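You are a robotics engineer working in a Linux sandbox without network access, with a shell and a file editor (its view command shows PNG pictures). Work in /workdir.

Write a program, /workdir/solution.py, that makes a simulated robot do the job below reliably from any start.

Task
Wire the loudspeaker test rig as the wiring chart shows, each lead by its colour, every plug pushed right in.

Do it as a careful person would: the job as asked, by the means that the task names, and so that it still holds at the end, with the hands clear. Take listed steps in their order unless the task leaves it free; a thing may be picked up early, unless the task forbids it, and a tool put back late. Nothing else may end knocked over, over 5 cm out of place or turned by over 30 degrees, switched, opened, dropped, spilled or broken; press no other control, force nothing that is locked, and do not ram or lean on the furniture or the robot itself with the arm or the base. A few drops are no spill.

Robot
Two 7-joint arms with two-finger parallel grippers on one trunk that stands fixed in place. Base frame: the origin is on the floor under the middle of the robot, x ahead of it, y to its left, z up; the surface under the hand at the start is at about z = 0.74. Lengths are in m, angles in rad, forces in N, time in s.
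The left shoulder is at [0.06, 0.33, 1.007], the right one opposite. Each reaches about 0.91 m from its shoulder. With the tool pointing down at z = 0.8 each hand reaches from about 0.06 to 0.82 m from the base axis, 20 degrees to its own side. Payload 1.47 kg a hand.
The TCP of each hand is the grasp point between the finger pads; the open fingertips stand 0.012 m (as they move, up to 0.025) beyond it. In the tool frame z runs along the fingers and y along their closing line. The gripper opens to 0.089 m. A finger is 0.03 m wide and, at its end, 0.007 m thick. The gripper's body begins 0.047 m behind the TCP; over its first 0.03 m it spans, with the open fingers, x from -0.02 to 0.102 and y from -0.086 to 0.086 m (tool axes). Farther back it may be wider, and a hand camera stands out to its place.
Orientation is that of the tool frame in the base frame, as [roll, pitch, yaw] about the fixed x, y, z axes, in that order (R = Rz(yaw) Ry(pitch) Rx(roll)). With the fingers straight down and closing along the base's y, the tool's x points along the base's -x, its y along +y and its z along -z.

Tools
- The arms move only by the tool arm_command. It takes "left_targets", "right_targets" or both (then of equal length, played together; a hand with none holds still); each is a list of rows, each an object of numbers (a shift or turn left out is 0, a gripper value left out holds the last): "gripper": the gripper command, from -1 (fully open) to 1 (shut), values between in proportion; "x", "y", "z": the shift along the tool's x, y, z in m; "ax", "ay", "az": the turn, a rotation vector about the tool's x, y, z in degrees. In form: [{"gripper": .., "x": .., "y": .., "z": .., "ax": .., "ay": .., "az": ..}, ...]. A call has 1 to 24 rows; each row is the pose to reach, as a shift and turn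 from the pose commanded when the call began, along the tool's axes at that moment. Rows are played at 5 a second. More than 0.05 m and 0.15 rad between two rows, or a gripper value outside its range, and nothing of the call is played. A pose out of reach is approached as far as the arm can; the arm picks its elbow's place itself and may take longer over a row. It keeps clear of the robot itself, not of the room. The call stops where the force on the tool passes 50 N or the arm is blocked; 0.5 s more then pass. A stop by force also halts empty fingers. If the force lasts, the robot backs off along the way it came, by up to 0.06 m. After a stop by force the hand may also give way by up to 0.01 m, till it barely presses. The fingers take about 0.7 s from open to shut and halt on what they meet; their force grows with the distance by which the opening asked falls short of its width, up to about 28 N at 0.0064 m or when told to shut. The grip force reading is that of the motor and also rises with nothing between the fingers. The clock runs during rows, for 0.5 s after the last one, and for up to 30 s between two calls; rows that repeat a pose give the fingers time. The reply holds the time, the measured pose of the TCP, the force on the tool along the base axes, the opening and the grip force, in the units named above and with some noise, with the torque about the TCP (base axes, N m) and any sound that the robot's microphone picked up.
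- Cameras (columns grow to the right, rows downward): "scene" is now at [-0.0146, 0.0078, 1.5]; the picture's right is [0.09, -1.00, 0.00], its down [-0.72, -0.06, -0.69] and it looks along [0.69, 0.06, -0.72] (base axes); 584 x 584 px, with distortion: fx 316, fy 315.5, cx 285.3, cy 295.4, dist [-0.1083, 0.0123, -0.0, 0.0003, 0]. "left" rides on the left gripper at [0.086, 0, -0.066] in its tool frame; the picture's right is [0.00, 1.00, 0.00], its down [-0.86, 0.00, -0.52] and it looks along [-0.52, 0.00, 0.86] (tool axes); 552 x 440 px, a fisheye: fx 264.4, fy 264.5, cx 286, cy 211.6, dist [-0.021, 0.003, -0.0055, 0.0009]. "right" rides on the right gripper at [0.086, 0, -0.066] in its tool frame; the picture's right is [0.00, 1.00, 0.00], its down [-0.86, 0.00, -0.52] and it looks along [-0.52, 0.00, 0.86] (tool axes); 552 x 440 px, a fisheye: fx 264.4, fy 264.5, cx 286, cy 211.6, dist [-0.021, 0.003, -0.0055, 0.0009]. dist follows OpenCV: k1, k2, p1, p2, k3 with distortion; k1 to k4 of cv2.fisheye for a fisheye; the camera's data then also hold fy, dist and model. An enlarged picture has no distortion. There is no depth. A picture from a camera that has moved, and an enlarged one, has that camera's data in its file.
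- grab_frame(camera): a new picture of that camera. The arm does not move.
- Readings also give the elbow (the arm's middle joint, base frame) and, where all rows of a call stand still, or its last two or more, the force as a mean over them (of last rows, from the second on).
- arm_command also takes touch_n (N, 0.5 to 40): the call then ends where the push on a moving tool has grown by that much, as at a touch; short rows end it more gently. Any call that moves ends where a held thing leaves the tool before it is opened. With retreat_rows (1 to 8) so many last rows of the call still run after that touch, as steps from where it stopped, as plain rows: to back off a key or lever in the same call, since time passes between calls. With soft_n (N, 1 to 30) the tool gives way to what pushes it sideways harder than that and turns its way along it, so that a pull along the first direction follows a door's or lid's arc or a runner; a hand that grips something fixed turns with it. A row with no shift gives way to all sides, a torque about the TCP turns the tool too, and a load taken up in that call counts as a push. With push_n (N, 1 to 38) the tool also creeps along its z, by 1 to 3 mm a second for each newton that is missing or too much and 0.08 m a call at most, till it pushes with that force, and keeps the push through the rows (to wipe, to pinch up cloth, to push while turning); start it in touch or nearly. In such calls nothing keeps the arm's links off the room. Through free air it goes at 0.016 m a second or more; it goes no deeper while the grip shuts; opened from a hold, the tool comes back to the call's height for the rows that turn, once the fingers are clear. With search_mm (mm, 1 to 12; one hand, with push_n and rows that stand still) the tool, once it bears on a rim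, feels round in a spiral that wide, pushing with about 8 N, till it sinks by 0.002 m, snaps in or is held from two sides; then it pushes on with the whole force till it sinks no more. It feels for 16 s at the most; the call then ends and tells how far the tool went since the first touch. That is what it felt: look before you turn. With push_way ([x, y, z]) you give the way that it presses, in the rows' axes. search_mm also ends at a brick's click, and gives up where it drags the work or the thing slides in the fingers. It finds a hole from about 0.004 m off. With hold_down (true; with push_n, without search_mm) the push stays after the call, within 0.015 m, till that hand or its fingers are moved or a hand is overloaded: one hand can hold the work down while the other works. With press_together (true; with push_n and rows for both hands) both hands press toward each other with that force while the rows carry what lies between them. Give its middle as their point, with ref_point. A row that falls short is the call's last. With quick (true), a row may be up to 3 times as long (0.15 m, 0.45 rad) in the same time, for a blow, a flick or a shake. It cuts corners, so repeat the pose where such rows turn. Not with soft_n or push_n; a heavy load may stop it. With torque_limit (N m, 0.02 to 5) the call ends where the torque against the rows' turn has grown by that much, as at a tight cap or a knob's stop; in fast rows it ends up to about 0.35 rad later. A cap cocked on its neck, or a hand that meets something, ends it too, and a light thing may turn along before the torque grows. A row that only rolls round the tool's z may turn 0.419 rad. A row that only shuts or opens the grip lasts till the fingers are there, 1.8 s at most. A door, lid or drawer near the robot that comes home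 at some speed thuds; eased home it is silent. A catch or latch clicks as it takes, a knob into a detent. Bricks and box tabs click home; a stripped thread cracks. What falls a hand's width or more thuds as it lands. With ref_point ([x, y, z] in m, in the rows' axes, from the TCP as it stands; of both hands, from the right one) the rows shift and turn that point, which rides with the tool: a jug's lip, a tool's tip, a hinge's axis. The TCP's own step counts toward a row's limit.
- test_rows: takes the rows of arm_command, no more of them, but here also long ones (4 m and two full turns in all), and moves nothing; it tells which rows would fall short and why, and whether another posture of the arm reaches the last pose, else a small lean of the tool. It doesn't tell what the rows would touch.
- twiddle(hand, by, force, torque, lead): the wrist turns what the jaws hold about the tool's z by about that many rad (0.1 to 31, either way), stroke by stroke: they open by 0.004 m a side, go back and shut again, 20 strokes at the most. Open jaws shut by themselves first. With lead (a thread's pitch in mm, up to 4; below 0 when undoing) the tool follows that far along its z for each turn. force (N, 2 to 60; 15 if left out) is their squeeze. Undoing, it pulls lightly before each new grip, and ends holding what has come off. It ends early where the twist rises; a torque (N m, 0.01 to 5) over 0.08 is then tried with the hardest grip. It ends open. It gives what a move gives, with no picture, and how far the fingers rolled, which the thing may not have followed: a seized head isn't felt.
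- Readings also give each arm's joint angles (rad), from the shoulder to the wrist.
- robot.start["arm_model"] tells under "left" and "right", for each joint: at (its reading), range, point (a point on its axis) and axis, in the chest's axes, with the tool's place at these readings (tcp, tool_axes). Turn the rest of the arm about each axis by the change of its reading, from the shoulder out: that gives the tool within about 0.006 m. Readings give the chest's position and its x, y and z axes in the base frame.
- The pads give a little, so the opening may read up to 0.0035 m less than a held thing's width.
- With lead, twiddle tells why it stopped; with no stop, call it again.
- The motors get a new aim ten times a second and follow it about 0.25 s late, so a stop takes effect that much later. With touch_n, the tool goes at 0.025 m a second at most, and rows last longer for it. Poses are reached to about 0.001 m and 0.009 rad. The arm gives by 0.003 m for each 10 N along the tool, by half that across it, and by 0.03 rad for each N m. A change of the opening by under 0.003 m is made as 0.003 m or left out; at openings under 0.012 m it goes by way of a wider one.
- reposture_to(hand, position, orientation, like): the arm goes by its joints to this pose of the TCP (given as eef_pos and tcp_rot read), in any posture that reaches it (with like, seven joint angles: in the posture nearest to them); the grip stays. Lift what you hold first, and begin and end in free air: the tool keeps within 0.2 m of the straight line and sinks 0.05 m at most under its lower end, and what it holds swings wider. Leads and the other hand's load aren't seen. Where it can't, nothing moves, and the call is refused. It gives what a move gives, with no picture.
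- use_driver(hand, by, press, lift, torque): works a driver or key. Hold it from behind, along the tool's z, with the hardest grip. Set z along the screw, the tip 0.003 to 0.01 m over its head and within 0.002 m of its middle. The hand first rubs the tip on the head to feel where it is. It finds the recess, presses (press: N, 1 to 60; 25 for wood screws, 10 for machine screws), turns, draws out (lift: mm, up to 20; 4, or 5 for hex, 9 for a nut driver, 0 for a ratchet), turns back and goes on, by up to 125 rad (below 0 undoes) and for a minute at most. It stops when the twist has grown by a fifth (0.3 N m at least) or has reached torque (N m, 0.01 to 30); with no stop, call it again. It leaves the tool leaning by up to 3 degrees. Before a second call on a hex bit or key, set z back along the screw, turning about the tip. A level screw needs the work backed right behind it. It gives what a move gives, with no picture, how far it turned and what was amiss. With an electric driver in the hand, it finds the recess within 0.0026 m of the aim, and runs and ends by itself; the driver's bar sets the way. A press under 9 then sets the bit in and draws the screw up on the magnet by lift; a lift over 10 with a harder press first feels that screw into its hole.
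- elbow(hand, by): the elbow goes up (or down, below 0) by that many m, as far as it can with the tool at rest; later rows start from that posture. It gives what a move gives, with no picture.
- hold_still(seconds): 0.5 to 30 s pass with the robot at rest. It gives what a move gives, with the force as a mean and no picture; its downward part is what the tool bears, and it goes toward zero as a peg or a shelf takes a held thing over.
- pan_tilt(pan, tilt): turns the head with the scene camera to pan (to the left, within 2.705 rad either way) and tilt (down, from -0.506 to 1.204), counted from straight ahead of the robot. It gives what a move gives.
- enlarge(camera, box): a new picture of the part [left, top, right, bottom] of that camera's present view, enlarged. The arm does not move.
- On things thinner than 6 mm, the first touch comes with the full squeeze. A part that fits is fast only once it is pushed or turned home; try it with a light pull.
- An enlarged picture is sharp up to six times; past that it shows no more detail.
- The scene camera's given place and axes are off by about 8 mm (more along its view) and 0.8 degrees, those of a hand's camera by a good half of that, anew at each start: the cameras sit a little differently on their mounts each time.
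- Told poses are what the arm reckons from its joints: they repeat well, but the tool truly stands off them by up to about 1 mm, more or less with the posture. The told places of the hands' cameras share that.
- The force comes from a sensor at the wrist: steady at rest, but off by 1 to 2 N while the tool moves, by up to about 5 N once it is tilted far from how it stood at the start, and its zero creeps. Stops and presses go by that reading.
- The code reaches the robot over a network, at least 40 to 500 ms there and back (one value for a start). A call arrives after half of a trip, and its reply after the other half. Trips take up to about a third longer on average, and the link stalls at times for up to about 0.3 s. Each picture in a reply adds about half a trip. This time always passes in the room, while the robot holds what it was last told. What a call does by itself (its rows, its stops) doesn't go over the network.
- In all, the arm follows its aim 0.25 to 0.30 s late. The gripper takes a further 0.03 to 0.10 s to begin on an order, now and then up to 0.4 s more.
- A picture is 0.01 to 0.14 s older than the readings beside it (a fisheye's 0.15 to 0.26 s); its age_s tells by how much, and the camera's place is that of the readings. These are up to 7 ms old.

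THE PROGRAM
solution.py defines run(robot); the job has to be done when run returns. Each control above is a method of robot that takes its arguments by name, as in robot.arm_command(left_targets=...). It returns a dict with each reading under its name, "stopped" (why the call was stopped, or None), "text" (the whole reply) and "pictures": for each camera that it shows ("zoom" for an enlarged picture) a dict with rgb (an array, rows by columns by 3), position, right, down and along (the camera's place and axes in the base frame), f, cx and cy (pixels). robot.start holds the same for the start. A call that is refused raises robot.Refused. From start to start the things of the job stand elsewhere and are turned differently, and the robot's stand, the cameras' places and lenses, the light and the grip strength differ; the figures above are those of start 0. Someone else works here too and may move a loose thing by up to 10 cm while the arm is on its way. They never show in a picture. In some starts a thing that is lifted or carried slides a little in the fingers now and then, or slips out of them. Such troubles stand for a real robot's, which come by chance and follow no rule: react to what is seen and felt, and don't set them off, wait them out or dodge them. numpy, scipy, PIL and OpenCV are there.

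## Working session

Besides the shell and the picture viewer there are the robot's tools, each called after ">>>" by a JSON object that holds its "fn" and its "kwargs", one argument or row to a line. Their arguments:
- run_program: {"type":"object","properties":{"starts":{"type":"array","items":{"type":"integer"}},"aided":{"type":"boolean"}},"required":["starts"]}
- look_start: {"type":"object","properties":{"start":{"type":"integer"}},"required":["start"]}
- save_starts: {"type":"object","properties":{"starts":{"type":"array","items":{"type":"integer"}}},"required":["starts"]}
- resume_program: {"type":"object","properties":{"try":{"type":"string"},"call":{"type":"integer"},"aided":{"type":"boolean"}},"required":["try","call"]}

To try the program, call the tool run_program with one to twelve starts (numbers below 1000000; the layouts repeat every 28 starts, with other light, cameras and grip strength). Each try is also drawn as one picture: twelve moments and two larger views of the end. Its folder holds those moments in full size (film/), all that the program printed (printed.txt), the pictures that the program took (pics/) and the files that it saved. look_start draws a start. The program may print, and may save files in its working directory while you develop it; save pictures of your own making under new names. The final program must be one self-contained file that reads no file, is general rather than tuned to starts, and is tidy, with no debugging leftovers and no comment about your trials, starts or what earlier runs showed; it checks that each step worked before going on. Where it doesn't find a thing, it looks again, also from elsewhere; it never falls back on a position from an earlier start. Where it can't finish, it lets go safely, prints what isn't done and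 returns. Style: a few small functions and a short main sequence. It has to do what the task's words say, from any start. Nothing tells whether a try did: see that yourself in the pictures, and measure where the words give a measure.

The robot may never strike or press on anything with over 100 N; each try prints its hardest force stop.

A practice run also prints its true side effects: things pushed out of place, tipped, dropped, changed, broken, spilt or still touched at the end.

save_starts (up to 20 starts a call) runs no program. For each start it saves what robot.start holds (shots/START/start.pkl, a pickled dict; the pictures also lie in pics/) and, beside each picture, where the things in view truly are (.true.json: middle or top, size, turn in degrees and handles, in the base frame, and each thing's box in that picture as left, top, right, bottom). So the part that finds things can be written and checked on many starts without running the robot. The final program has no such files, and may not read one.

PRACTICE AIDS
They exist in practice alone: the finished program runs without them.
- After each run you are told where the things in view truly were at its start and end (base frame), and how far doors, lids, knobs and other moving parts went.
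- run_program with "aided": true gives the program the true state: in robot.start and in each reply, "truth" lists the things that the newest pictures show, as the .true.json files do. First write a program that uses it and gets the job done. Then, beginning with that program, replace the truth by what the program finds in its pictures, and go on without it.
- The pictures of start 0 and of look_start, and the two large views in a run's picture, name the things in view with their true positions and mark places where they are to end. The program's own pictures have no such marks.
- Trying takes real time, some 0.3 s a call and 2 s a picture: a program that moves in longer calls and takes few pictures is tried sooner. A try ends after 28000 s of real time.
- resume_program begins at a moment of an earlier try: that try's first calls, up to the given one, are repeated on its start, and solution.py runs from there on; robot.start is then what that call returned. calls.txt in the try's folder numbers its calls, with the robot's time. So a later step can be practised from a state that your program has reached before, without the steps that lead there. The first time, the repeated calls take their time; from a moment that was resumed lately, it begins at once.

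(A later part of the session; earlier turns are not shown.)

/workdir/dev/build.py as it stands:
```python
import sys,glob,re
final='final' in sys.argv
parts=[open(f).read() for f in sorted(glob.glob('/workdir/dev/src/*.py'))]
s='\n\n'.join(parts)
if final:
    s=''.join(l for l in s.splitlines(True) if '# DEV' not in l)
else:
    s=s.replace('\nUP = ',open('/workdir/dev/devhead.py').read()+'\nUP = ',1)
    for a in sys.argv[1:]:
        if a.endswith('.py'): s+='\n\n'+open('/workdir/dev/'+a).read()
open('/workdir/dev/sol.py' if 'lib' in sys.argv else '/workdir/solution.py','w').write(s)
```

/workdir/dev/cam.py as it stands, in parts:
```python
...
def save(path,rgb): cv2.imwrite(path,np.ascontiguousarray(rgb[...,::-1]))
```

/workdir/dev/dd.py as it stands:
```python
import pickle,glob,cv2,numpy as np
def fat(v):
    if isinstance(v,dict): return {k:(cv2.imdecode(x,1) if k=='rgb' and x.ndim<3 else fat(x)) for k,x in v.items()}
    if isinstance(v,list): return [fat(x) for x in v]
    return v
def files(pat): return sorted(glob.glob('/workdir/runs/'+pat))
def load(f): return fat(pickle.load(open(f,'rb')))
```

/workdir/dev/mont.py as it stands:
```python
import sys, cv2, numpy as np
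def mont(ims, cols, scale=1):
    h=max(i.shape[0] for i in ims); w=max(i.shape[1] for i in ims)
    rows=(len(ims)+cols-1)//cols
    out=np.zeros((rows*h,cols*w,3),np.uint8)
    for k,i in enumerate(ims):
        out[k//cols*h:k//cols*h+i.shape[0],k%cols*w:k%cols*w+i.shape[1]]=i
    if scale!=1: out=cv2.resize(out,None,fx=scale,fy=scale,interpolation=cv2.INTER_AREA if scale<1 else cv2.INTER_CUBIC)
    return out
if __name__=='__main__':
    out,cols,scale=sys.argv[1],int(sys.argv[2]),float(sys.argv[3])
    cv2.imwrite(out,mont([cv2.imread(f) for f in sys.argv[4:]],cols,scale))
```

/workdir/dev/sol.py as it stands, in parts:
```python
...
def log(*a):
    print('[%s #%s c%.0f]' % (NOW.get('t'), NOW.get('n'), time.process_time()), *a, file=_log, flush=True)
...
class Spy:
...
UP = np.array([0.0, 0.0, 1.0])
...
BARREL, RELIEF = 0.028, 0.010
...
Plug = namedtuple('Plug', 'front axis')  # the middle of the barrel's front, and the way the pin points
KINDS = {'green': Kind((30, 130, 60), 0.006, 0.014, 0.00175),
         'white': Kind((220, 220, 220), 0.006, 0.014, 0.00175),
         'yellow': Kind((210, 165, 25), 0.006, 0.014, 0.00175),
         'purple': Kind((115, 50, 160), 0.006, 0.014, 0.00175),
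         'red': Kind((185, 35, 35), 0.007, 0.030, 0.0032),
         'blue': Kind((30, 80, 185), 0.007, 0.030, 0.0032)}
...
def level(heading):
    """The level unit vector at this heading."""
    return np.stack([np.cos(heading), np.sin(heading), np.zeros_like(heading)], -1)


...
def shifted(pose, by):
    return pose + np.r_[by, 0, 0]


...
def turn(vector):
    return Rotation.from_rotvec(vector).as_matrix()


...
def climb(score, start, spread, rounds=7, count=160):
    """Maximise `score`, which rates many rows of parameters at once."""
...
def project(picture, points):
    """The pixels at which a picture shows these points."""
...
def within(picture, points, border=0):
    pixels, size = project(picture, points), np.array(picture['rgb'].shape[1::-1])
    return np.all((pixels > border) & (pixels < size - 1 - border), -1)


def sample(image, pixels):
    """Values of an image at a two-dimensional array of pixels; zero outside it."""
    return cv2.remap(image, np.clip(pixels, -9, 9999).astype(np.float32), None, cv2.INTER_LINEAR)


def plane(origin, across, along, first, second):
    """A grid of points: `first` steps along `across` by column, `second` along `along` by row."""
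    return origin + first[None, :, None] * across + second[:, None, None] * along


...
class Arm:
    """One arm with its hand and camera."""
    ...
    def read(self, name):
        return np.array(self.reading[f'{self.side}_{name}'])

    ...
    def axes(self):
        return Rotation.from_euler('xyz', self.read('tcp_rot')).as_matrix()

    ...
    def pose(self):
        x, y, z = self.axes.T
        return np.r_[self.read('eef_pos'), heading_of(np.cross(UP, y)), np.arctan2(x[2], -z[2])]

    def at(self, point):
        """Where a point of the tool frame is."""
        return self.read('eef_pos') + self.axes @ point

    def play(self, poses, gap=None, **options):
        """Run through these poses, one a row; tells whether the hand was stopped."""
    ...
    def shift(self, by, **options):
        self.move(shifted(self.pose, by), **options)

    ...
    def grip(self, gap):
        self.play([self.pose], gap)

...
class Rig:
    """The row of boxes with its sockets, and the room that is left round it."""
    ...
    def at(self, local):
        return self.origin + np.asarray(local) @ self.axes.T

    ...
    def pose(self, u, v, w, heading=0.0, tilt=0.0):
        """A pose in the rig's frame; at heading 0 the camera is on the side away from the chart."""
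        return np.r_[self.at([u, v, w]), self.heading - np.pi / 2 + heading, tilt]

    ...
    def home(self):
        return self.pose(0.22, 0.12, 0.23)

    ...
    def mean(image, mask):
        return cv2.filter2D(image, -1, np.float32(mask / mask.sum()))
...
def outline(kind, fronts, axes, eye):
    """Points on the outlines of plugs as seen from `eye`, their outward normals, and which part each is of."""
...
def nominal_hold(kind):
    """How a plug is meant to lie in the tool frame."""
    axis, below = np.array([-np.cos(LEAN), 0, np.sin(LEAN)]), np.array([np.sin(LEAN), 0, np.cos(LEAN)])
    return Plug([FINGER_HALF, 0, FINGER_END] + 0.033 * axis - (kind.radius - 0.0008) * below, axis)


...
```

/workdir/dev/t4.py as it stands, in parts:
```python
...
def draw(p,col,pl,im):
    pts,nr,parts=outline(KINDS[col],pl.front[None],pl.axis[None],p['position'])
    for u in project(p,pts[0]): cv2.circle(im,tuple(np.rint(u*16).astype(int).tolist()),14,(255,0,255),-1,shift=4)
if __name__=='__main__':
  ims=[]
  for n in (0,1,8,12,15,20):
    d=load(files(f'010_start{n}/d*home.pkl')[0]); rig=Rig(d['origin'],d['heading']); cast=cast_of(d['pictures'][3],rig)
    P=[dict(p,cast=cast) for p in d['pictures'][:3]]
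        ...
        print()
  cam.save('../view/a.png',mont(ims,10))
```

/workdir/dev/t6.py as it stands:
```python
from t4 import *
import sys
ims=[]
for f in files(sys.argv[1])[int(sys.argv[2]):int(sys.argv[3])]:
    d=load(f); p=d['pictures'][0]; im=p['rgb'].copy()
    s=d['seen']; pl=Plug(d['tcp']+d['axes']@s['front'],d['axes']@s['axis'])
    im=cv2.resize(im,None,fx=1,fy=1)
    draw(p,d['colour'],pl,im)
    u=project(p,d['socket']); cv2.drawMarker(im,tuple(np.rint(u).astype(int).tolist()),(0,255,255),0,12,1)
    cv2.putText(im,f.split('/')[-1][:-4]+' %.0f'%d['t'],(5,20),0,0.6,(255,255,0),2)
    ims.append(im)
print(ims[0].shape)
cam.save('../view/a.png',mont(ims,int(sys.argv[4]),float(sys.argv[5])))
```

View /workdir/view/a.png

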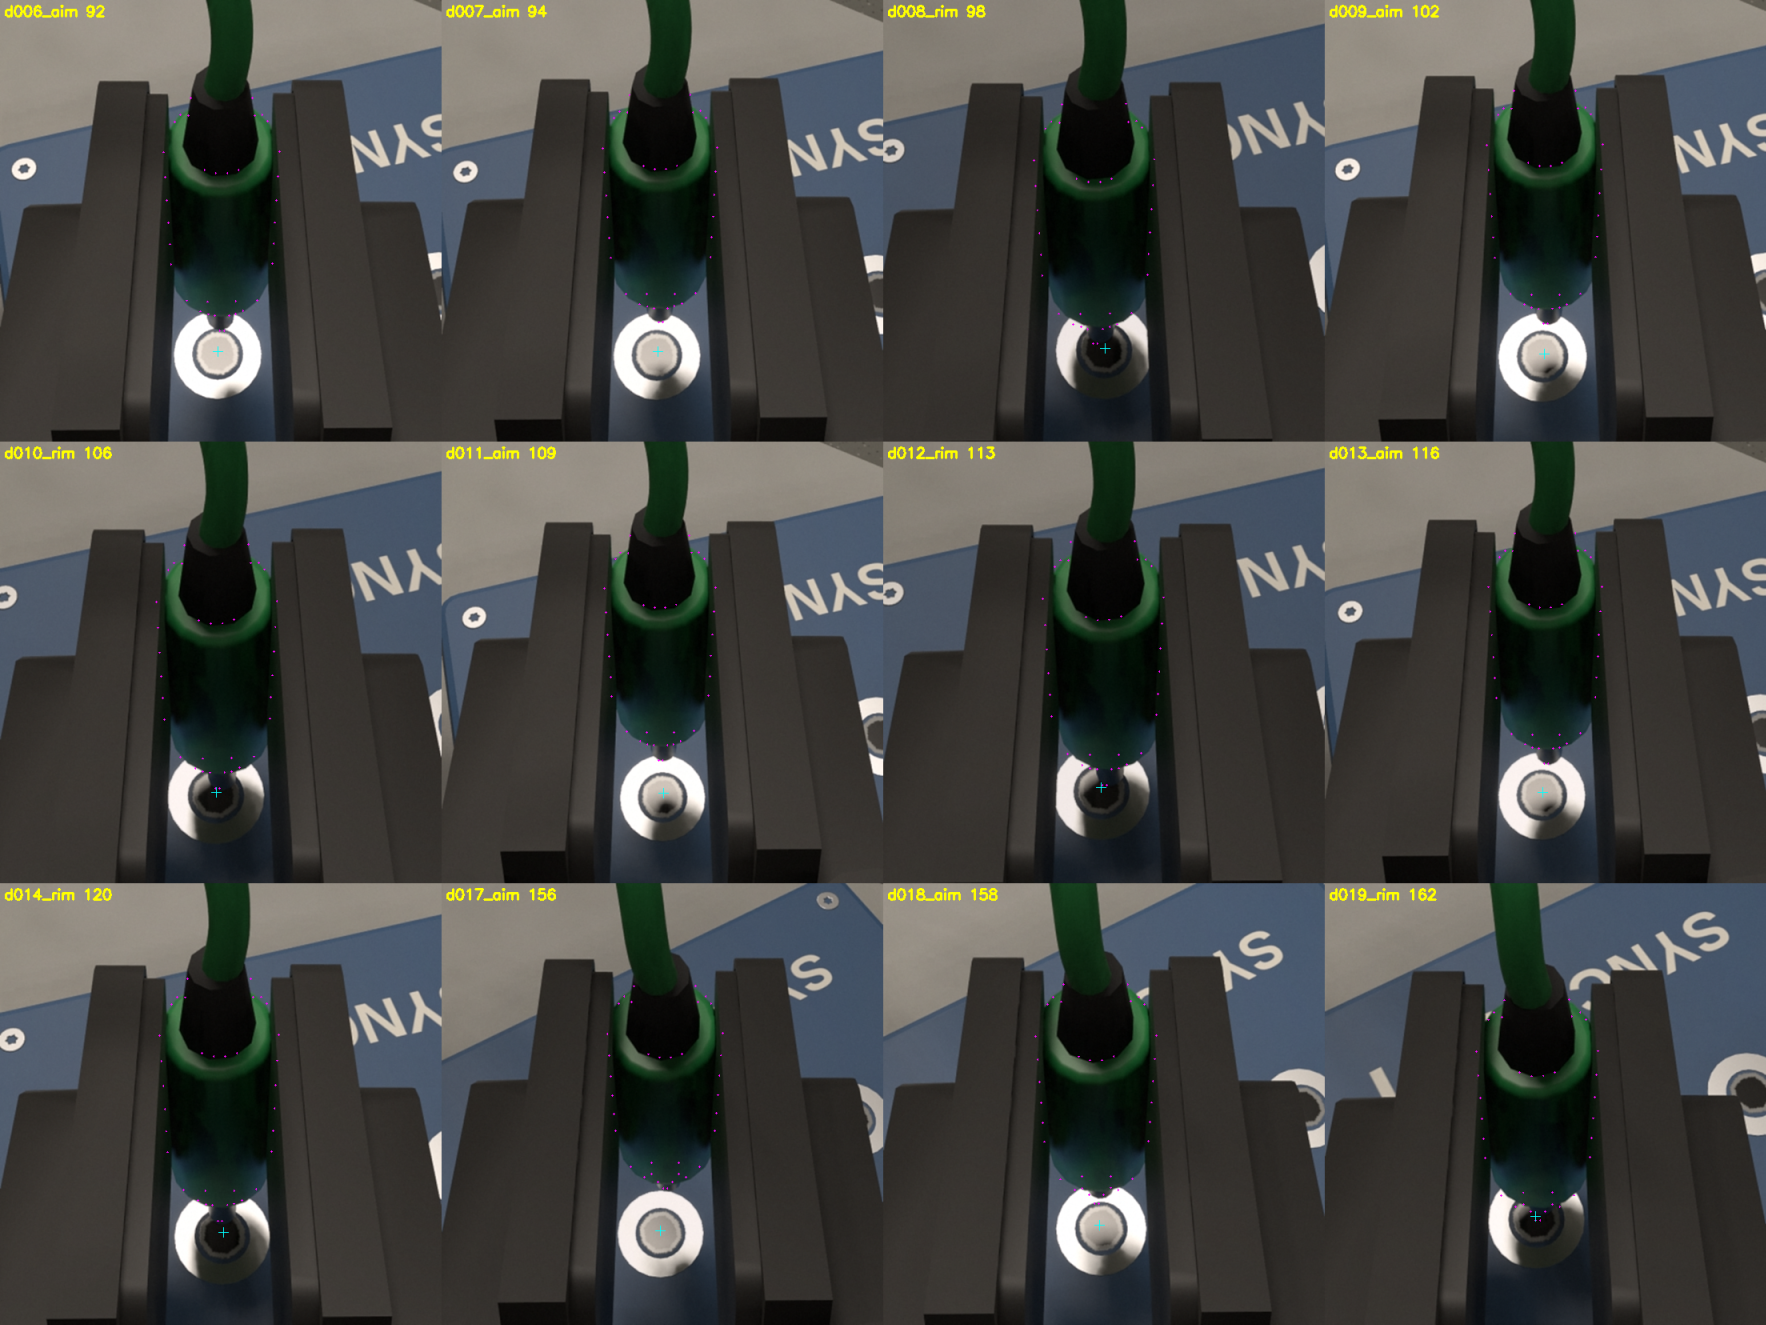

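```bash
cd /workdir/dev; ls ../runs/011_start5/ | sed -n 25,62p | tr '\n' ' '; python3 t6.py '011_start5/d*_aim.pkl' 10 22 6 0.55
```

```text
d024_aim.pkl d025_rim.pkl d026_survey.pkl d027_survey.pkl d028_locate.pkl d029_aim.pkl d030_aim.pkl d031_aim.pkl d032_aim.pkl d033_rim.pkl d034_aim.pkl d035_aim.pkl d036_rim.pkl d037_aim.pkl d038_rim.pkl d039_aim.pkl d040_aim.pkl d041_rim.pkl d042_survey.pkl d043_locate.pkl d044_aim.pkl d045_in.pkl d046_seat.pkl d047_survey.pkl d048_survey.pkl d049_locate.pkl d050_aim.pkl d051_in.pkl d052_seat.pkl d053_survey.pkl d054_locate.pkl d055_aim.pkl d056_aim.pkl d057_in.pkl d058_seat.pkl d059_survey.pkl d060_locate.pkl d061_aim.pkl (552, 552, 3)
```

View /workdir/view/a.png

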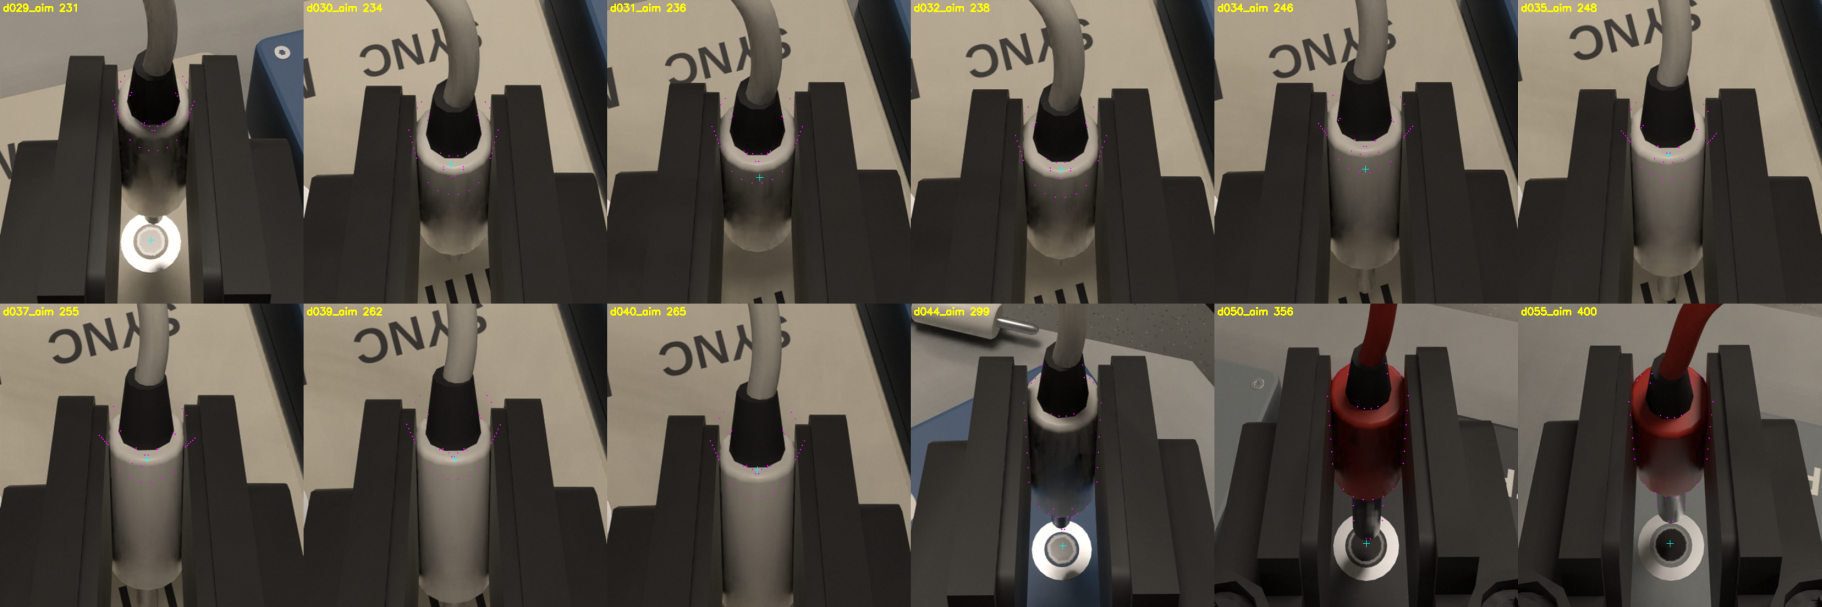

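View /workdir/runs/011_start5/film.png

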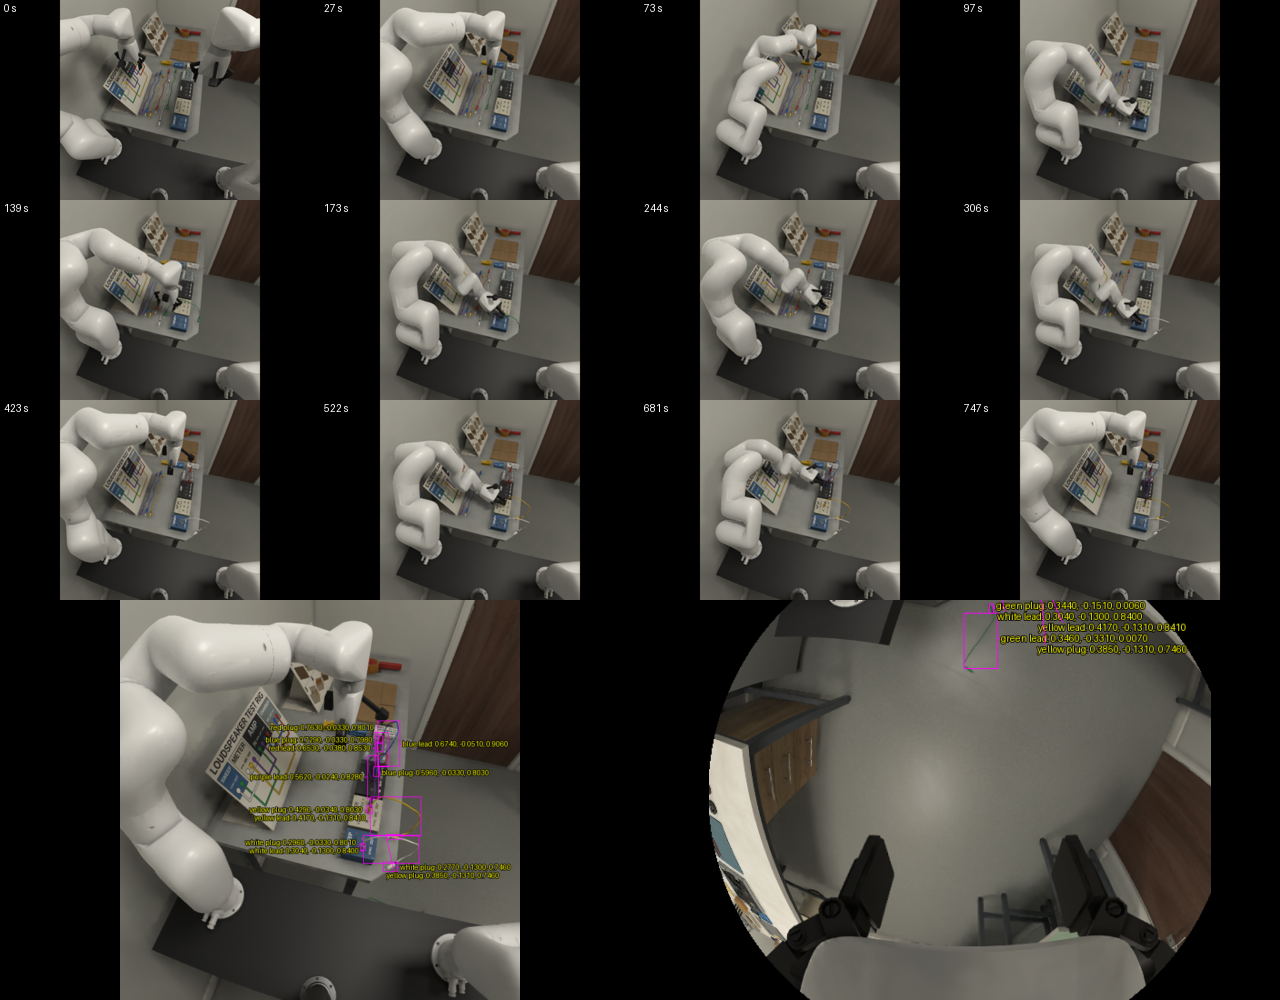

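```bash
cd /workdir/dev
cat > t7.py <<'E'
from t4 import *
import sys
def edges(picture, image, points, normals, blur):
    inside, outside = (sample(image, project(picture, points + sign * blur * normals)) for sign in (-1, 1))
    return inside - outside
def fit_held2(axes, tcp, picture, colour, guess):
    kind = KINDS[colour]
    image = np.log(cv2.GaussianBlur(picture['rgb'].astype(np.float32), (0, 0), 1.3) + 8)
    def plugs(x):
        lean = np.arcsin(guess.axis[2]) + x[:, 2]
        axis = np.column_stack([-np.cos(lean), 0 * lean, np.sin(lean)])
        return (guess.front + (x[:, :1] - BARREL / 2) * guess.axis) * [1, 0, 1] + x[:, 1:2] * [0, 1, 0] + axis * BARREL / 2, axis
    def terms(x):
        front, axis = plugs(x)
        points, normals, parts = outline(kind, tcp + front @ axes.T, axis @ axes.T, picture['position'])
        step = edges(picture, image, points, normals, 0.0003)
        size = np.linalg.norm(step, axis=2)
        soft = size / (size + 0.25)
        return np.column_stack([np.tanh(step[:, parts == 'neck'].max(2) / 1.0).mean(1), np.tanh(-step[:, parts == 'relief'].max(2) / 0.6).mean(1), soft[:, parts == 'front'].mean(1), soft[:, parts == 'pin'].mean(1)])
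    def score(x):
        return terms(x) @ [0.25, 0.1, 0.35, 0.3] - 0.02 * np.log1p(np.sum(np.square(x / [0.003, 0.001, 0.06]), 1))
    grid = np.array(list(product(np.arange(-0.008, 0.008, 0.0004), np.arange(-0.001, 0.0011, 0.0005), np.arange(-0.2, 0.2, 0.01))))
    x, best = climb(score, grid[score(grid).argmax()], [0.0003, 0.0003, 0.008], 4)
    front, axis = plugs(x[None])
    return best, Plug(front[0], axis[0]), x, terms(x[None])[0]
if __name__=='__main__':
  ims=[]
  for f in files(sys.argv[1])[int(sys.argv[2]):int(sys.argv[3])]:
    d=load(f); p=d['pictures'][0]; im=p['rgb'].copy()
    nom=nominal_hold(KINDS[d['colour']]); t=time.time()
    sc,s,x,T=fit_held2(d['axes'],d['tcp'],p,d['colour'],nom)
    pl=Plug(d['tcp']+d['axes']@s.front,d['axes']@s.axis)
    im=np.uint8(255*(im/255)**0.7)
    draw(p,d['colour'],pl,im)
    u=project(p,pl.front-0.008*pl.axis); im=cv2.getRectSubPix(im,(170,460),tuple(u))
    for k,tx in enumerate([f.split('/')[-1][:4]+' %.2f'%sc,'%.1f %.1f %.1f'%(x[0]*1000,x[1]*1000,np.degrees(x[2])),' '.join('%.1f'%v for v in T)]):
        cv2.putText(im,tx,(3,16+18*k),0,0.55,(255,255,0),2)
    ims.append(im)
  print(time.time()-t)
  cam.save('../view/a.png',mont(ims,11))
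E
python3 t7.py '011_start5/d*_aim.pkl' 7 40
```

```text
0.07981061935424805
```

View /workdir/view/a.png

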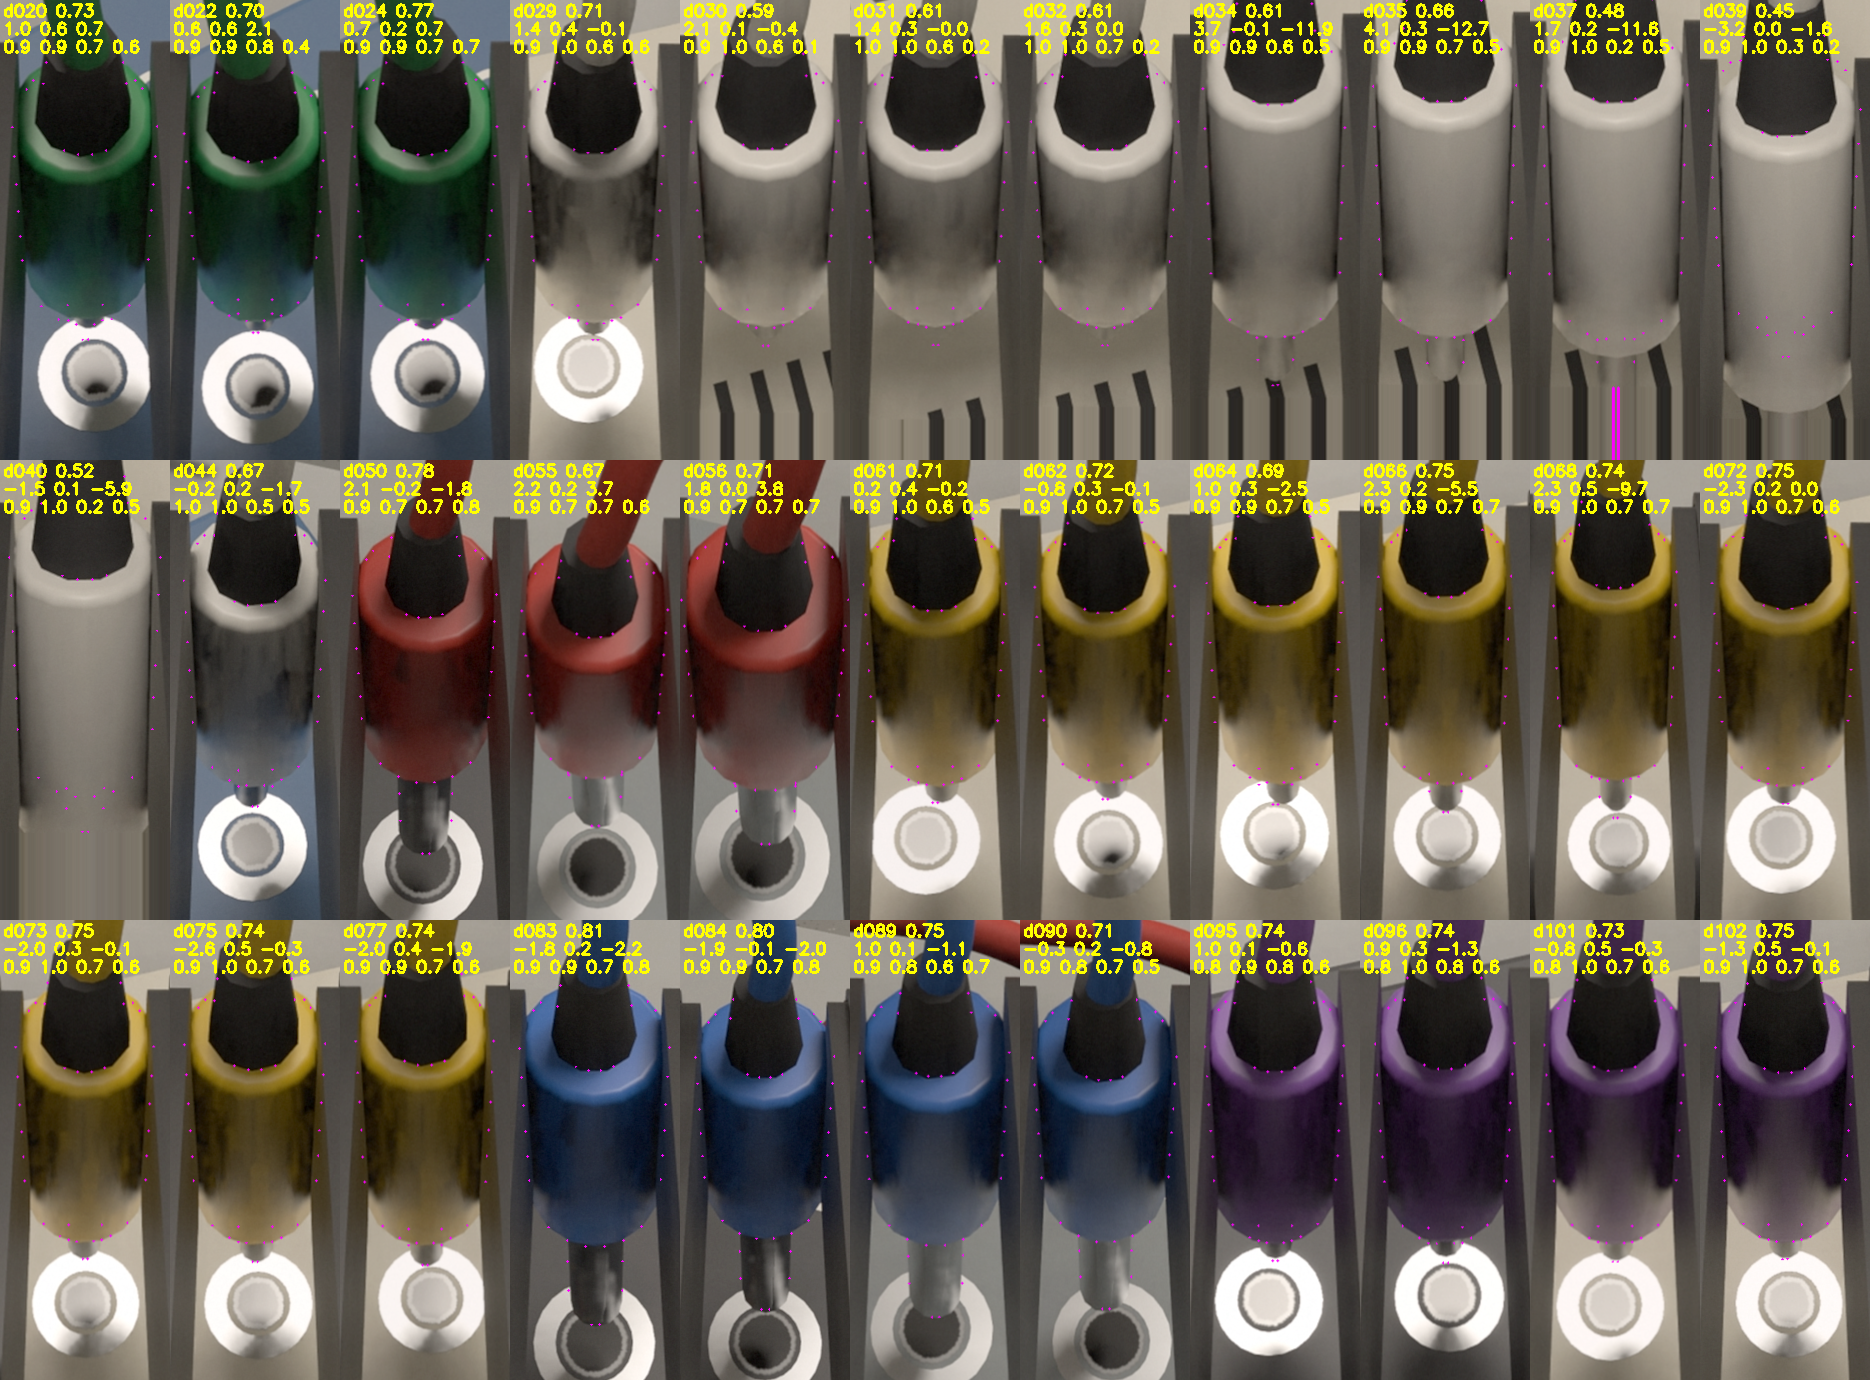

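```bash
cd /workdir/dev; cat > e7.py <<'E'
def run(robot):
    robot = Spy(robot)
    arm = Arm.__new__(Arm); arm.robot, arm.side, arm.reading = robot, 'left', robot.start
    h = arm.pose[3]; H = turn(h * UP)
    front = np.array([-0.0177, -0.0006, 0.0252]); f0 = arm.at(front)
    F0 = arm.read('force')
    def show(tag):
        print(tag, 'df', ((arm.at(front) - f0) @ H * 1000 + [0, 0, 4]).round(1), 'F', ((arm.read('force') - F0) @ H).round(1), arm.read('finger_gap'), arm.reading.get('heard'))
    def step(v, n=2):
        F = arm.read('force') - F0
        arm.play([shifted(arm.pose, 0.0005 * F * [1, 1, 0] - v * UP)] * n)
    step(0.009, 3); step(0.003); step(0.003); show('in')
    arm.grip(0.02); show('open')
    arm.shift(0.0275 * UP + 0.006 * level(h), step=0.01); show('up')
    arm.grip(0); show('shut')
    for k in range(14):
        step(0.003); show(f'loop {k}')
        if k == 3: cv2.imwrite('a.png', robot.enlarge(camera='left', box=[200, 100, 370, 270])['pictures']['zoom']['rgb'][..., ::-1])
        if arm.reading.get('heard'): break
    arm.grip(0.02); show('open')
    arm.shift(-0.022 * UP - 0.006 * level(h), step=0.01); show('down')
    arm.grip(0); show('shut')
    for k in range(10):
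        step(0.004); show(f'loop {k}')
        if (arm.at(front) - f0)[2] < -0.020: break
E
python3 build.py e7.py
```

```text
(no output)
```

>>> {"fn": "resume_program", "kwargs": {
  "try": "011_start3",
  "call": 45
}}

```text
start 3: the program ran to its end; ended at 103 s after 19 calls; force stops 0; side effects: rig green lead a is still touched; rig green lead is still touched; picture: runs/016_start3/film.png
truly, at the start (base frame, m): green lead middle [0.47, 0.12, 0.743]; green plug middle [0.277, 0.117, 0.746], turned -92.0 degrees; green plug middle [0.663, 0.125, 0.746], turned 93.0 degrees; white lead middle [0.521, 0.155, 0.743]; white plug middle [0.328, 0.147, 0.746], turned -90.0 degrees; white plug middle [0.714, 0.164, 0.746], turned 95.0 degrees; red lead middle [0.547, 0.195, 0.743]; red plug middle [0.346, 0.195, 0.747], turned -93.0 degrees; red plug middle [0.748, 0.195, 0.747], turned 92.0 degrees; yellow lead middle [0.523, 0.225, 0.743]; yellow plug middle [0.33, 0.225, 0.746], turned 102.0 degrees; blue lead middle [0.547, 0.255, 0.743]; blue plug middle [0.346, 0.255, 0.747], turned -94.0 degrees; blue plug middle [0.748, 0.255, 0.747], turned 93.0 degrees; purple lead middle [0.527, 0.286, 0.743]; purple plug middle [0.334, 0.286, 0.746], turned 102.0 degrees
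truly, at the end (base frame, m): green lead middle [0.564, 0.06, 0.79]; green plug middle [0.528, 0.018, 0.798], turned -102.0 degrees; white lead middle [0.521, 0.155, 0.743]; white plug middle [0.328, 0.147, 0.746], turned -90.0 degrees; red lead middle [0.547, 0.195, 0.743]; red plug middle [0.346, 0.195, 0.747], turned -93.0 degrees; red plug middle [0.748, 0.195, 0.747], turned 92.0 degrees; yellow lead middle [0.523, 0.225, 0.743]; yellow plug middle [0.33, 0.225, 0.746], turned 102.0 degrees; blue lead middle [0.547, 0.255, 0.743]; blue plug middle [0.346, 0.255, 0.747], turned -94.0 degrees; purple lead middle [0.527, 0.286, 0.743]; purple plug middle [0.334, 0.286, 0.746], turned 102.0 degrees; charger box middle [0.875, -0.002, 0.758], turned 88.0 degrees; fan box middle [0.875, 0.12, 0.752], turned 90.0 degrees; wiring chart middle [0.508, 0.418, 0.873], turned -1.0 degrees
in df [ 0.1  0.9 -7.3] F [-0.3 -0.1  7.3] 0.0119 None
open df [ -0.4  -0.8 -10.6] F [-0.  -0.2  0.3] 0.0197 None
up df [ 5.4 -0.2 16.2] F [ 0.1 -0.2  0. ] 0.0197 None
shut df [ 5.4  0.3 16.5] F [0.  0.7 1.2] 0.0076 None
loop 0 df [ 5.6  0.5 16.5] F [-0.9 -1.1  6.7] 0.0076 None
loop 1 df [ 6.   1.1 16.1] F [-1.4 -0.7 11.8] 0.0076 None
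loop 2 df [ 6.1  1.2 15.6] F [-1.  -0.8 15.5] 0.0076 None
loop 3 df [ 5.9  1.3 14.7] F [-0.9  0.1 19.5] 0.0076 None
loop 4 df [ 5.4  1.2 10.4] F [-0.3  0.7 16.3] 0.0076 snap
open df [ 3.1 -1.6  1.1] F [ 0.  -0.1  0. ] 0.02 None
down df [ -1.5  -0.7 -16. ] F [-1.5 -2.5 11.1] 0.0205 None
shut df [ -1.7  -0.4 -15.8] F [-1.2 -1.4 10.5] 0.0124 None
loop 0 df [ -2.   -0.4 -15.8] F [-1.9 -3.4 18.3] 0.0124 None
loop 1 df [ -2.   -0.3 -15.8] F [-0.6 -0.8 22.3] 0.0119 None
loop 2 df [ -2.1  -0.2 -15.8] F [-2.7 -2.4 30.1] 0.0119 None
loop 3 df [ -2.1  -0.1 -17.4] F [-1.3 -0.9 34.6] 0.0119 None
```

```bash
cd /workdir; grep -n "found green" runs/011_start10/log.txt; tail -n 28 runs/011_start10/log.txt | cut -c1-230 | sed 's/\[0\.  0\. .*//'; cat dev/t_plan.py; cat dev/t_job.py
```

```text
36:[59.3 #30 c17]   found green [(0.89, [0.023, 0.118, -0.038], -180), (0.77, [0.435, 0.108, -0.038], 0)]
61:[97.9 #56 c19]   found green [(0.87, [0.453, 0.134, -0.038], 34)]
[82.2 #43 c18]   aim 0.68 [-18.2827   0.4733  27.2624] lean 12.8 moved [ 0.3468  0.4733 -0.2714] ring 0.45 None [ 0.3  0.6 -0.2]
[83.6 #44 c18]    move left 2 off [-0.7011 -0.0862  0.1484] q [-0.55  0.9   0.7   1.84  0.84  1.16 -2.4 ] elbow [0.29 0.43 1.16]
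[85.7 #45 c18]    ! arm_command {'stopped in row 6 (left hand)': "the force on the tool changed by as much as was asked; the commanded pose now lies on the row's line, as far along as the tool got"}
[85.7 #45 c18]   enter True depth 3.8 [ 0.  -0.1  0.6] off [-0.4864  0.0483 -3.8016]
[88.0 #46 c18]    ! arm_command {'stopped in row 8 (left hand)': "the force on the tool changed by as much as was asked; the commanded pose now lies on the row's line, as far along as the tool got"}
[88.0 #46 c18]   push True depth 8.8 [-0.2 -1.5  0.2] None
[89.7 #47 c18]   push False depth 9.1 [-3.5  2.6 18.7] None
[93.6 #50 c18]    move left 4 off [-0.9065  0.1654 -0.4647] q [-0.6   0.9   0.66  1.8   0.79  1.24 -2.38] elbow [0.29 0.45 1.16]
[94.4 #52 c19]   seating green 5 5.8 0.73
[97.9 #53 c19]    move left 13 off [-0.5743  1.1694 -0.0689] q [-0.32 -0.01  0.61  1.91  0.    1.24 -1.27] elbow [0.11 0.31 1.3 ]
[97.9 #56 c19]   found green [(0.87, [0.453, 0.134, -0.038], 34)]
[97.9 #56 c19]   plan 0.86 3 of 16 [ 0.0019 -0.0008  0.3001  1.8986  0.0002  1.2438 -1.2678] 
[100.3 #57 c19]    swing left off [ 0.3257  0.2694 -0.0689] q [-0.32 -0.01  0.62  1.91  0.    1.24 -1.27] dq [-0.32 -0.01  0.32  0.01  0.   -0.01 -0.  ] elbow [0.11 0.31 1.3 ]
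[100.3 #57 c19] >> green plug 0 socket 1 heading -30 0.3
[102.8 #58 c19]    move left 9 off [-0.9396  0.1215 -1.6153] q [-0.24  0.63  0.55  1.58 -0.61  0.92 -2.01] elbow [0.27 0.35 1.22]
[104.4 #60 c19]    move left 3 off [-0.0454 -0.2383  0.1847] q [-0.09  0.82  0.5   1.34 -0.65  0.99 -1.95] elbow [0.31 0.33 1.17]
[104.4 #61 c20]   located 0.63 [451.473  133.7791   4.2846] head 34 dip 4 moved [-1.1676 -0.0005 -3.7154]
[106.7 #62 c20]    move left 3 off [-0.3261  0.0849  0.2847] q [-0.07  0.9   0.46  1.36 -0.7   0.89 -1.92] elbow [0.32 0.32 1.15]
[108.5 #63 c20]   down False high -0.2 lowest 0.8 [-0.2  0.3  2.6]
[109.9 #64 c20]   gripped 0.012 27.8 [-0.9  1.6  3.5]
[114.6 #65 c20]    ! arm_command {'the left forearm leant on something, up to 42 N': ''}
[114.6 #65 c20]    move left 20 off [ 0.301  -1.3081 -0.4647] q [-0.99  0.76  1.03  2.33  0.58  1.16 -2.41] elbow [0.22 0.49 1.2 ]
[115.6 #66 c20]    ! arm_command {'stopped': 'stopped in row 2 (left hand): the arm was blocked; the commanded pose is now the measured one', 'the left forearm leant on something, up to 49 N': '', 'stopped in row 2 (left hand)': '
[115.6 #66 c20]    move left 3 off [18.514  27.0737 14.2538] q [-0.98  0.76  1.03  2.33  0.58  1.14 -2.41] elbow [0.22 0.49 1.2 ]
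[115.6 #66 c20] TROUBLE the left arm did not get there
[116.4 #67 c20]    ! arm_command {'stopped': 'stopped in row 1 (left hand): the arm was blocked (forearm on something outside); the commanded pose is now the measured one', 'the left forearm leant on something, up to 52 N': '', 's
[117.3 #68 c20]    ! arm_command {'stopped': 'stopped in row 2 (left hand): the arm was blocked; the commanded pose is now the measured one', 'the left forearm leant on something, up to 49 N': '', 'stopped in row 2 (left hand)': '
[117.3 #68 c20]    move left 3 off [  0.2  -0.1 -58.2] q [-0.99  0.76  1.04  2.34  0.59  1.14 -2.41] elbow [0.22 0.49 1.2 ]
import time,pickle,sys
from sol import *
import cam
R=pickle.load(open('rigs.pkl','rb'))
class Fake:
    Refused=KeyError
    def __init__(s,n): s.start=cam.start(n); s.r=dict(s.start); s.ch={h:Chain(s.start,h) for h in('left','right')}
    def setq(s,h,q):
        t,M,P,A=s.ch[h].forward(q[None]); s.r=dict(s.r,stopped=None); s.r.update({h+'_eef_pos':t[0],h+'_tcp_rot':Rotation.from_matrix(M[0]).as_euler('xyz'),h+'_joint angles':q,h+'_elbow':P[0,3]}); return s.r
    def reposture_to(s,hand,position,orientation,like): return s.setq(hand,np.array(like))
    def arm_command(s,**kw):
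        h='left' if 'left_targets' in kw else 'right'; p=np.array(s.r[h+'_eef_pos']); M=Rotation.from_euler('xyz',s.r[h+'_tcp_rot']).as_matrix(); q=np.array(s.r[h+'_joint angles'])[None]
        for r in kw[h+'_targets']:
            N=M@turn(np.radians([r['ax'],r['ay'],r['az']])); x,y,z=N.T
            q,_=s.ch[h].follow(q,np.r_[p+M@[r['x'],r['y'],r['z']],heading_of(np.cross(UP,y)),np.arctan2(x[2],-z[2])][None],4)
        return s.setq(h,q[0])
def rig_of(n): return Rig(R[n][0],np.radians(-45) if n in(0,18) else 0.)
if __name__=='__main__':
  import sol
  if len(sys.argv)>2: sol.log=lambda *a:None
  for n in eval(sys.argv[1]):
    f=Fake(n); rig=rig_of(n); L,Rr=Arm(f,'left'),Arm(f,'right')
    arm,idle=(Rr,L) if n in(0,18) else (L,Rr)
    try:
        park(idle,rig); go_home(arm,rig); out=[]
        for u, v, w, heading, tilt in [(0.10, 0.0, 0.09, -1.2, 0), (0.15, 0.05, 0.07, 0, 1.2),(0.32, 0.05, 0.07, 0, 1.2), (0.36, 0.0, 0.09, 1.2, 0)]:
            changes = np.array(list(product([0, -0.4, 0.4, -0.8, 0.8], [1, 0.7, 0.3], [0, -0.08, 0.08])))
            ways = [[arm.pose, rig.pose(u + du, v, w, heading + turned, tilt * share), rig.home] for turned, share, du in changes]
            k=set_out(arm, rig, ways, np.abs(changes - [0, 1, 0]) @ [3, 5, 5], may_swing=False); arm.move(ways[k][1]); out.append(changes[k].tolist())
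        print(n,'ok',idle.pose.round(2),out)
    except Trouble as e: print(n,e)
from t_plan import *
import json,sol
sol.log=lambda *a:None
if __name__=='__main__':
 for n in eval(sys.argv[1]):
    f=Fake(n); rig=rig_of(n); L,Rr=Arm(f,'left'),Arm(f,'right')
    arm=Rr if n in(0,18) else L
    go_home(arm,rig); print('start',n,rig.origin)
    kind=KINDS['green']
    for name,u,h in(('near',0.0,np.pi),('far',0.42,0)):
      plug=Plug(rig.at([u,0.17,-0.04]),level(np.array(rig.heading+h)))
      for s in (0,2,5,8,11):
        row=[]
        for hd in np.radians([-45,-30,-15,0,15,30,45,60]):
            c,k,p=plan(arm,rig,[wiring_way(rig,kind,plug,s,hd,b) for b in (-.5,.3)])
            row.append('%4.1f/%-2d%s'%(c,NOW['worst'].argmax(),'ab'[k]) if k is not None else '   -    ')
        print(name.ljust(4),'%2d'%s,' '.join(row))
```

```bash
cd /workdir; for r in runs/011_start*; do awk '/ move left| swing /{ if ($0 ~ / swing /) {print "  prev", pq; s=$0; sub(/.* q /,"q ",s); print "  now ", s; t=$1; } q=$0; sub(/.* q /,"",q); sub(/ (dq|elbow).*/,"",q); pq=q }' $r/log.txt | cut -c1-130; echo; done | head -70
```

```text
  prev [-0.6  -0.44  0.18  2.15  0.08  1.43  2.7 ]
  now  q [-0.71  0.02  1.01  1.89 -0.02  1.24 -1.26] dq [ 0.19 -0.01 -0.19  0.    0.01 -0.   -0.01] elbow [0.12 0.32 1.3 ]
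  prev [-0.65  0.    0.96  1.89  0.    1.25 -1.27]
  now  q [-0.65  0.    0.96  1.9   0.    1.25 -1.27] dq [-0.36  0.    0.36 -0.    0.    0.   -0.  ] elbow [0.11 0.32 1.3 ]
  prev [-0.71 -0.    1.01  1.9   0.    1.24 -1.27]
  now  q [-0.71 -0.    1.01  1.9   0.    1.24 -1.26] dq [-0.41 -0.    0.41  0.    0.   -0.    0.  ] elbow [0.11 0.31 1.3 ]
  prev [-0.32 -0.01  0.61  1.91  0.    1.24 -1.27]
  now  q [-0.32 -0.01  0.62  1.91  0.    1.24 -1.27] dq [-0.32 -0.01  0.32  0.01  0.   -0.01 -0.  ] elbow [0.11 0.31 1.3 ]

  prev [-1.09 -0.28  0.7   1.94  0.18  1.42  2.71]
  now  q [-0.79  0.2   1.28  1.82 -0.19  1.27 -1.03] dq [-0.04  0.02  0.04 -0.   -0.02  0.    0.01] elbow [0.15 0.35 1.29]
  prev [-0.79  0.17  1.27  1.83 -0.17  1.26 -1.04]
  now  q [-0.19  0.08  0.61  1.83 -0.04  1.25 -1.14] dq [-0.  0. -0. -0.  0.  0. -0.] elbow [0.13 0.31 1.3 ]
  prev [-0.45  0.1   0.89  1.82 -0.08  1.26 -1.11]
  now  q [ 0.38  0.06  0.02  1.82  0.    1.26 -1.17] dq [-0.02  0.    0.02 -0.    0.    0.    0.  ] elbow [0.12 0.3  1.3 ]
  prev [ 0.1   0.06  0.31  1.83 -0.02  1.25 -1.15]
  now  q [ 0.65  0.06 -0.26  1.83  0.02  1.25 -1.18] dq [-0.04  0.    0.05 -0.   -0.    0.    0.  ] elbow [0.12 0.3  1.3 ]

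  prev [-0.04  0.15  0.57  1.74 -0.09  1.28 -1.01]
  now  q [ 0.72  0.13 -0.25  1.74  0.04  1.27 -1.11] dq [-0.05 -0.    0.06 -0.   -0.01 -0.    0.  ] elbow [0.14 0.28 1.29]
  prev [ 0.44  0.13  0.05  1.74 -0.    1.27 -1.08]
  now  q [ 1.04  0.16 -0.59  1.73  0.09  1.28 -1.15] dq [-0.03  0.    0.03 -0.01 -0.    0.01  0.  ] elbow [0.13 0.27 1.29]
  prev [ 0.9   0.14 -0.44  1.74  0.06  1.27 -1.12]
  now  q [ 0.48  0.13  0.01  1.74 -0.    1.28 -1.08] dq [-0.01  0.    0.01 -0.   -0.    0.    0.  ] elbow [0.14 0.29 1.29]
  prev [ 0.37  0.14  0.13  1.73 -0.02  1.28 -1.07]
  now  q [ 1.06  0.16 -0.62  1.74  0.09  1.28 -1.15] dq [-0.  0.  0. -0. -0.  0.  0.] elbow [0.13 0.27 1.29]
  prev [ 0.73  0.13 -0.26  1.75  0.04  1.26 -1.11]
  now  q [ 0.19  0.14  0.32  1.74 -0.04  1.28 -1.05] dq [-0.01  0.    0.01 -0.   -0.    0.   -0.  ] elbow [0.15 0.3  1.29]
  prev [ 0.49  0.13 -0.01  1.73  0.    1.28 -1.08]
  now  q [ 0.67  0.13 -0.2   1.74  0.03  1.27 -1.1 ] dq [-0.1  -0.01  0.11  0.   -0.02 -0.01  0.01] elbow [0.14 0.28 1.29]
```

```bash
cd /workdir/dev; cat > t8.py <<'E'
from t4 import *
ims=[]
for n in (0,1,8,12,15,20):
    d=load(files(f'010_start{n}/d*home.pkl')[0]); rig=Rig(d['origin'],d['heading'])
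    g=plane(rig.at([0,0,-0.04]),*rig.axes.T[:2],np.arange(-.1,.62,.001),np.arange(.36,-.02,-.001))
    im=np.zeros(g.shape,np.uint8)
    for p in d['pictures'][::-1]:
        m=within(p,g,2); im[m]=sample(p['rgb'],project(p,g))[m]
    cv2.putText(im,str(n),(5,30),0,1,(255,255,0),2); ims.append(im)
cam.save('../view/a.png',mont(ims,2))
E
python3 t8.py
```

```text
(no output)
```

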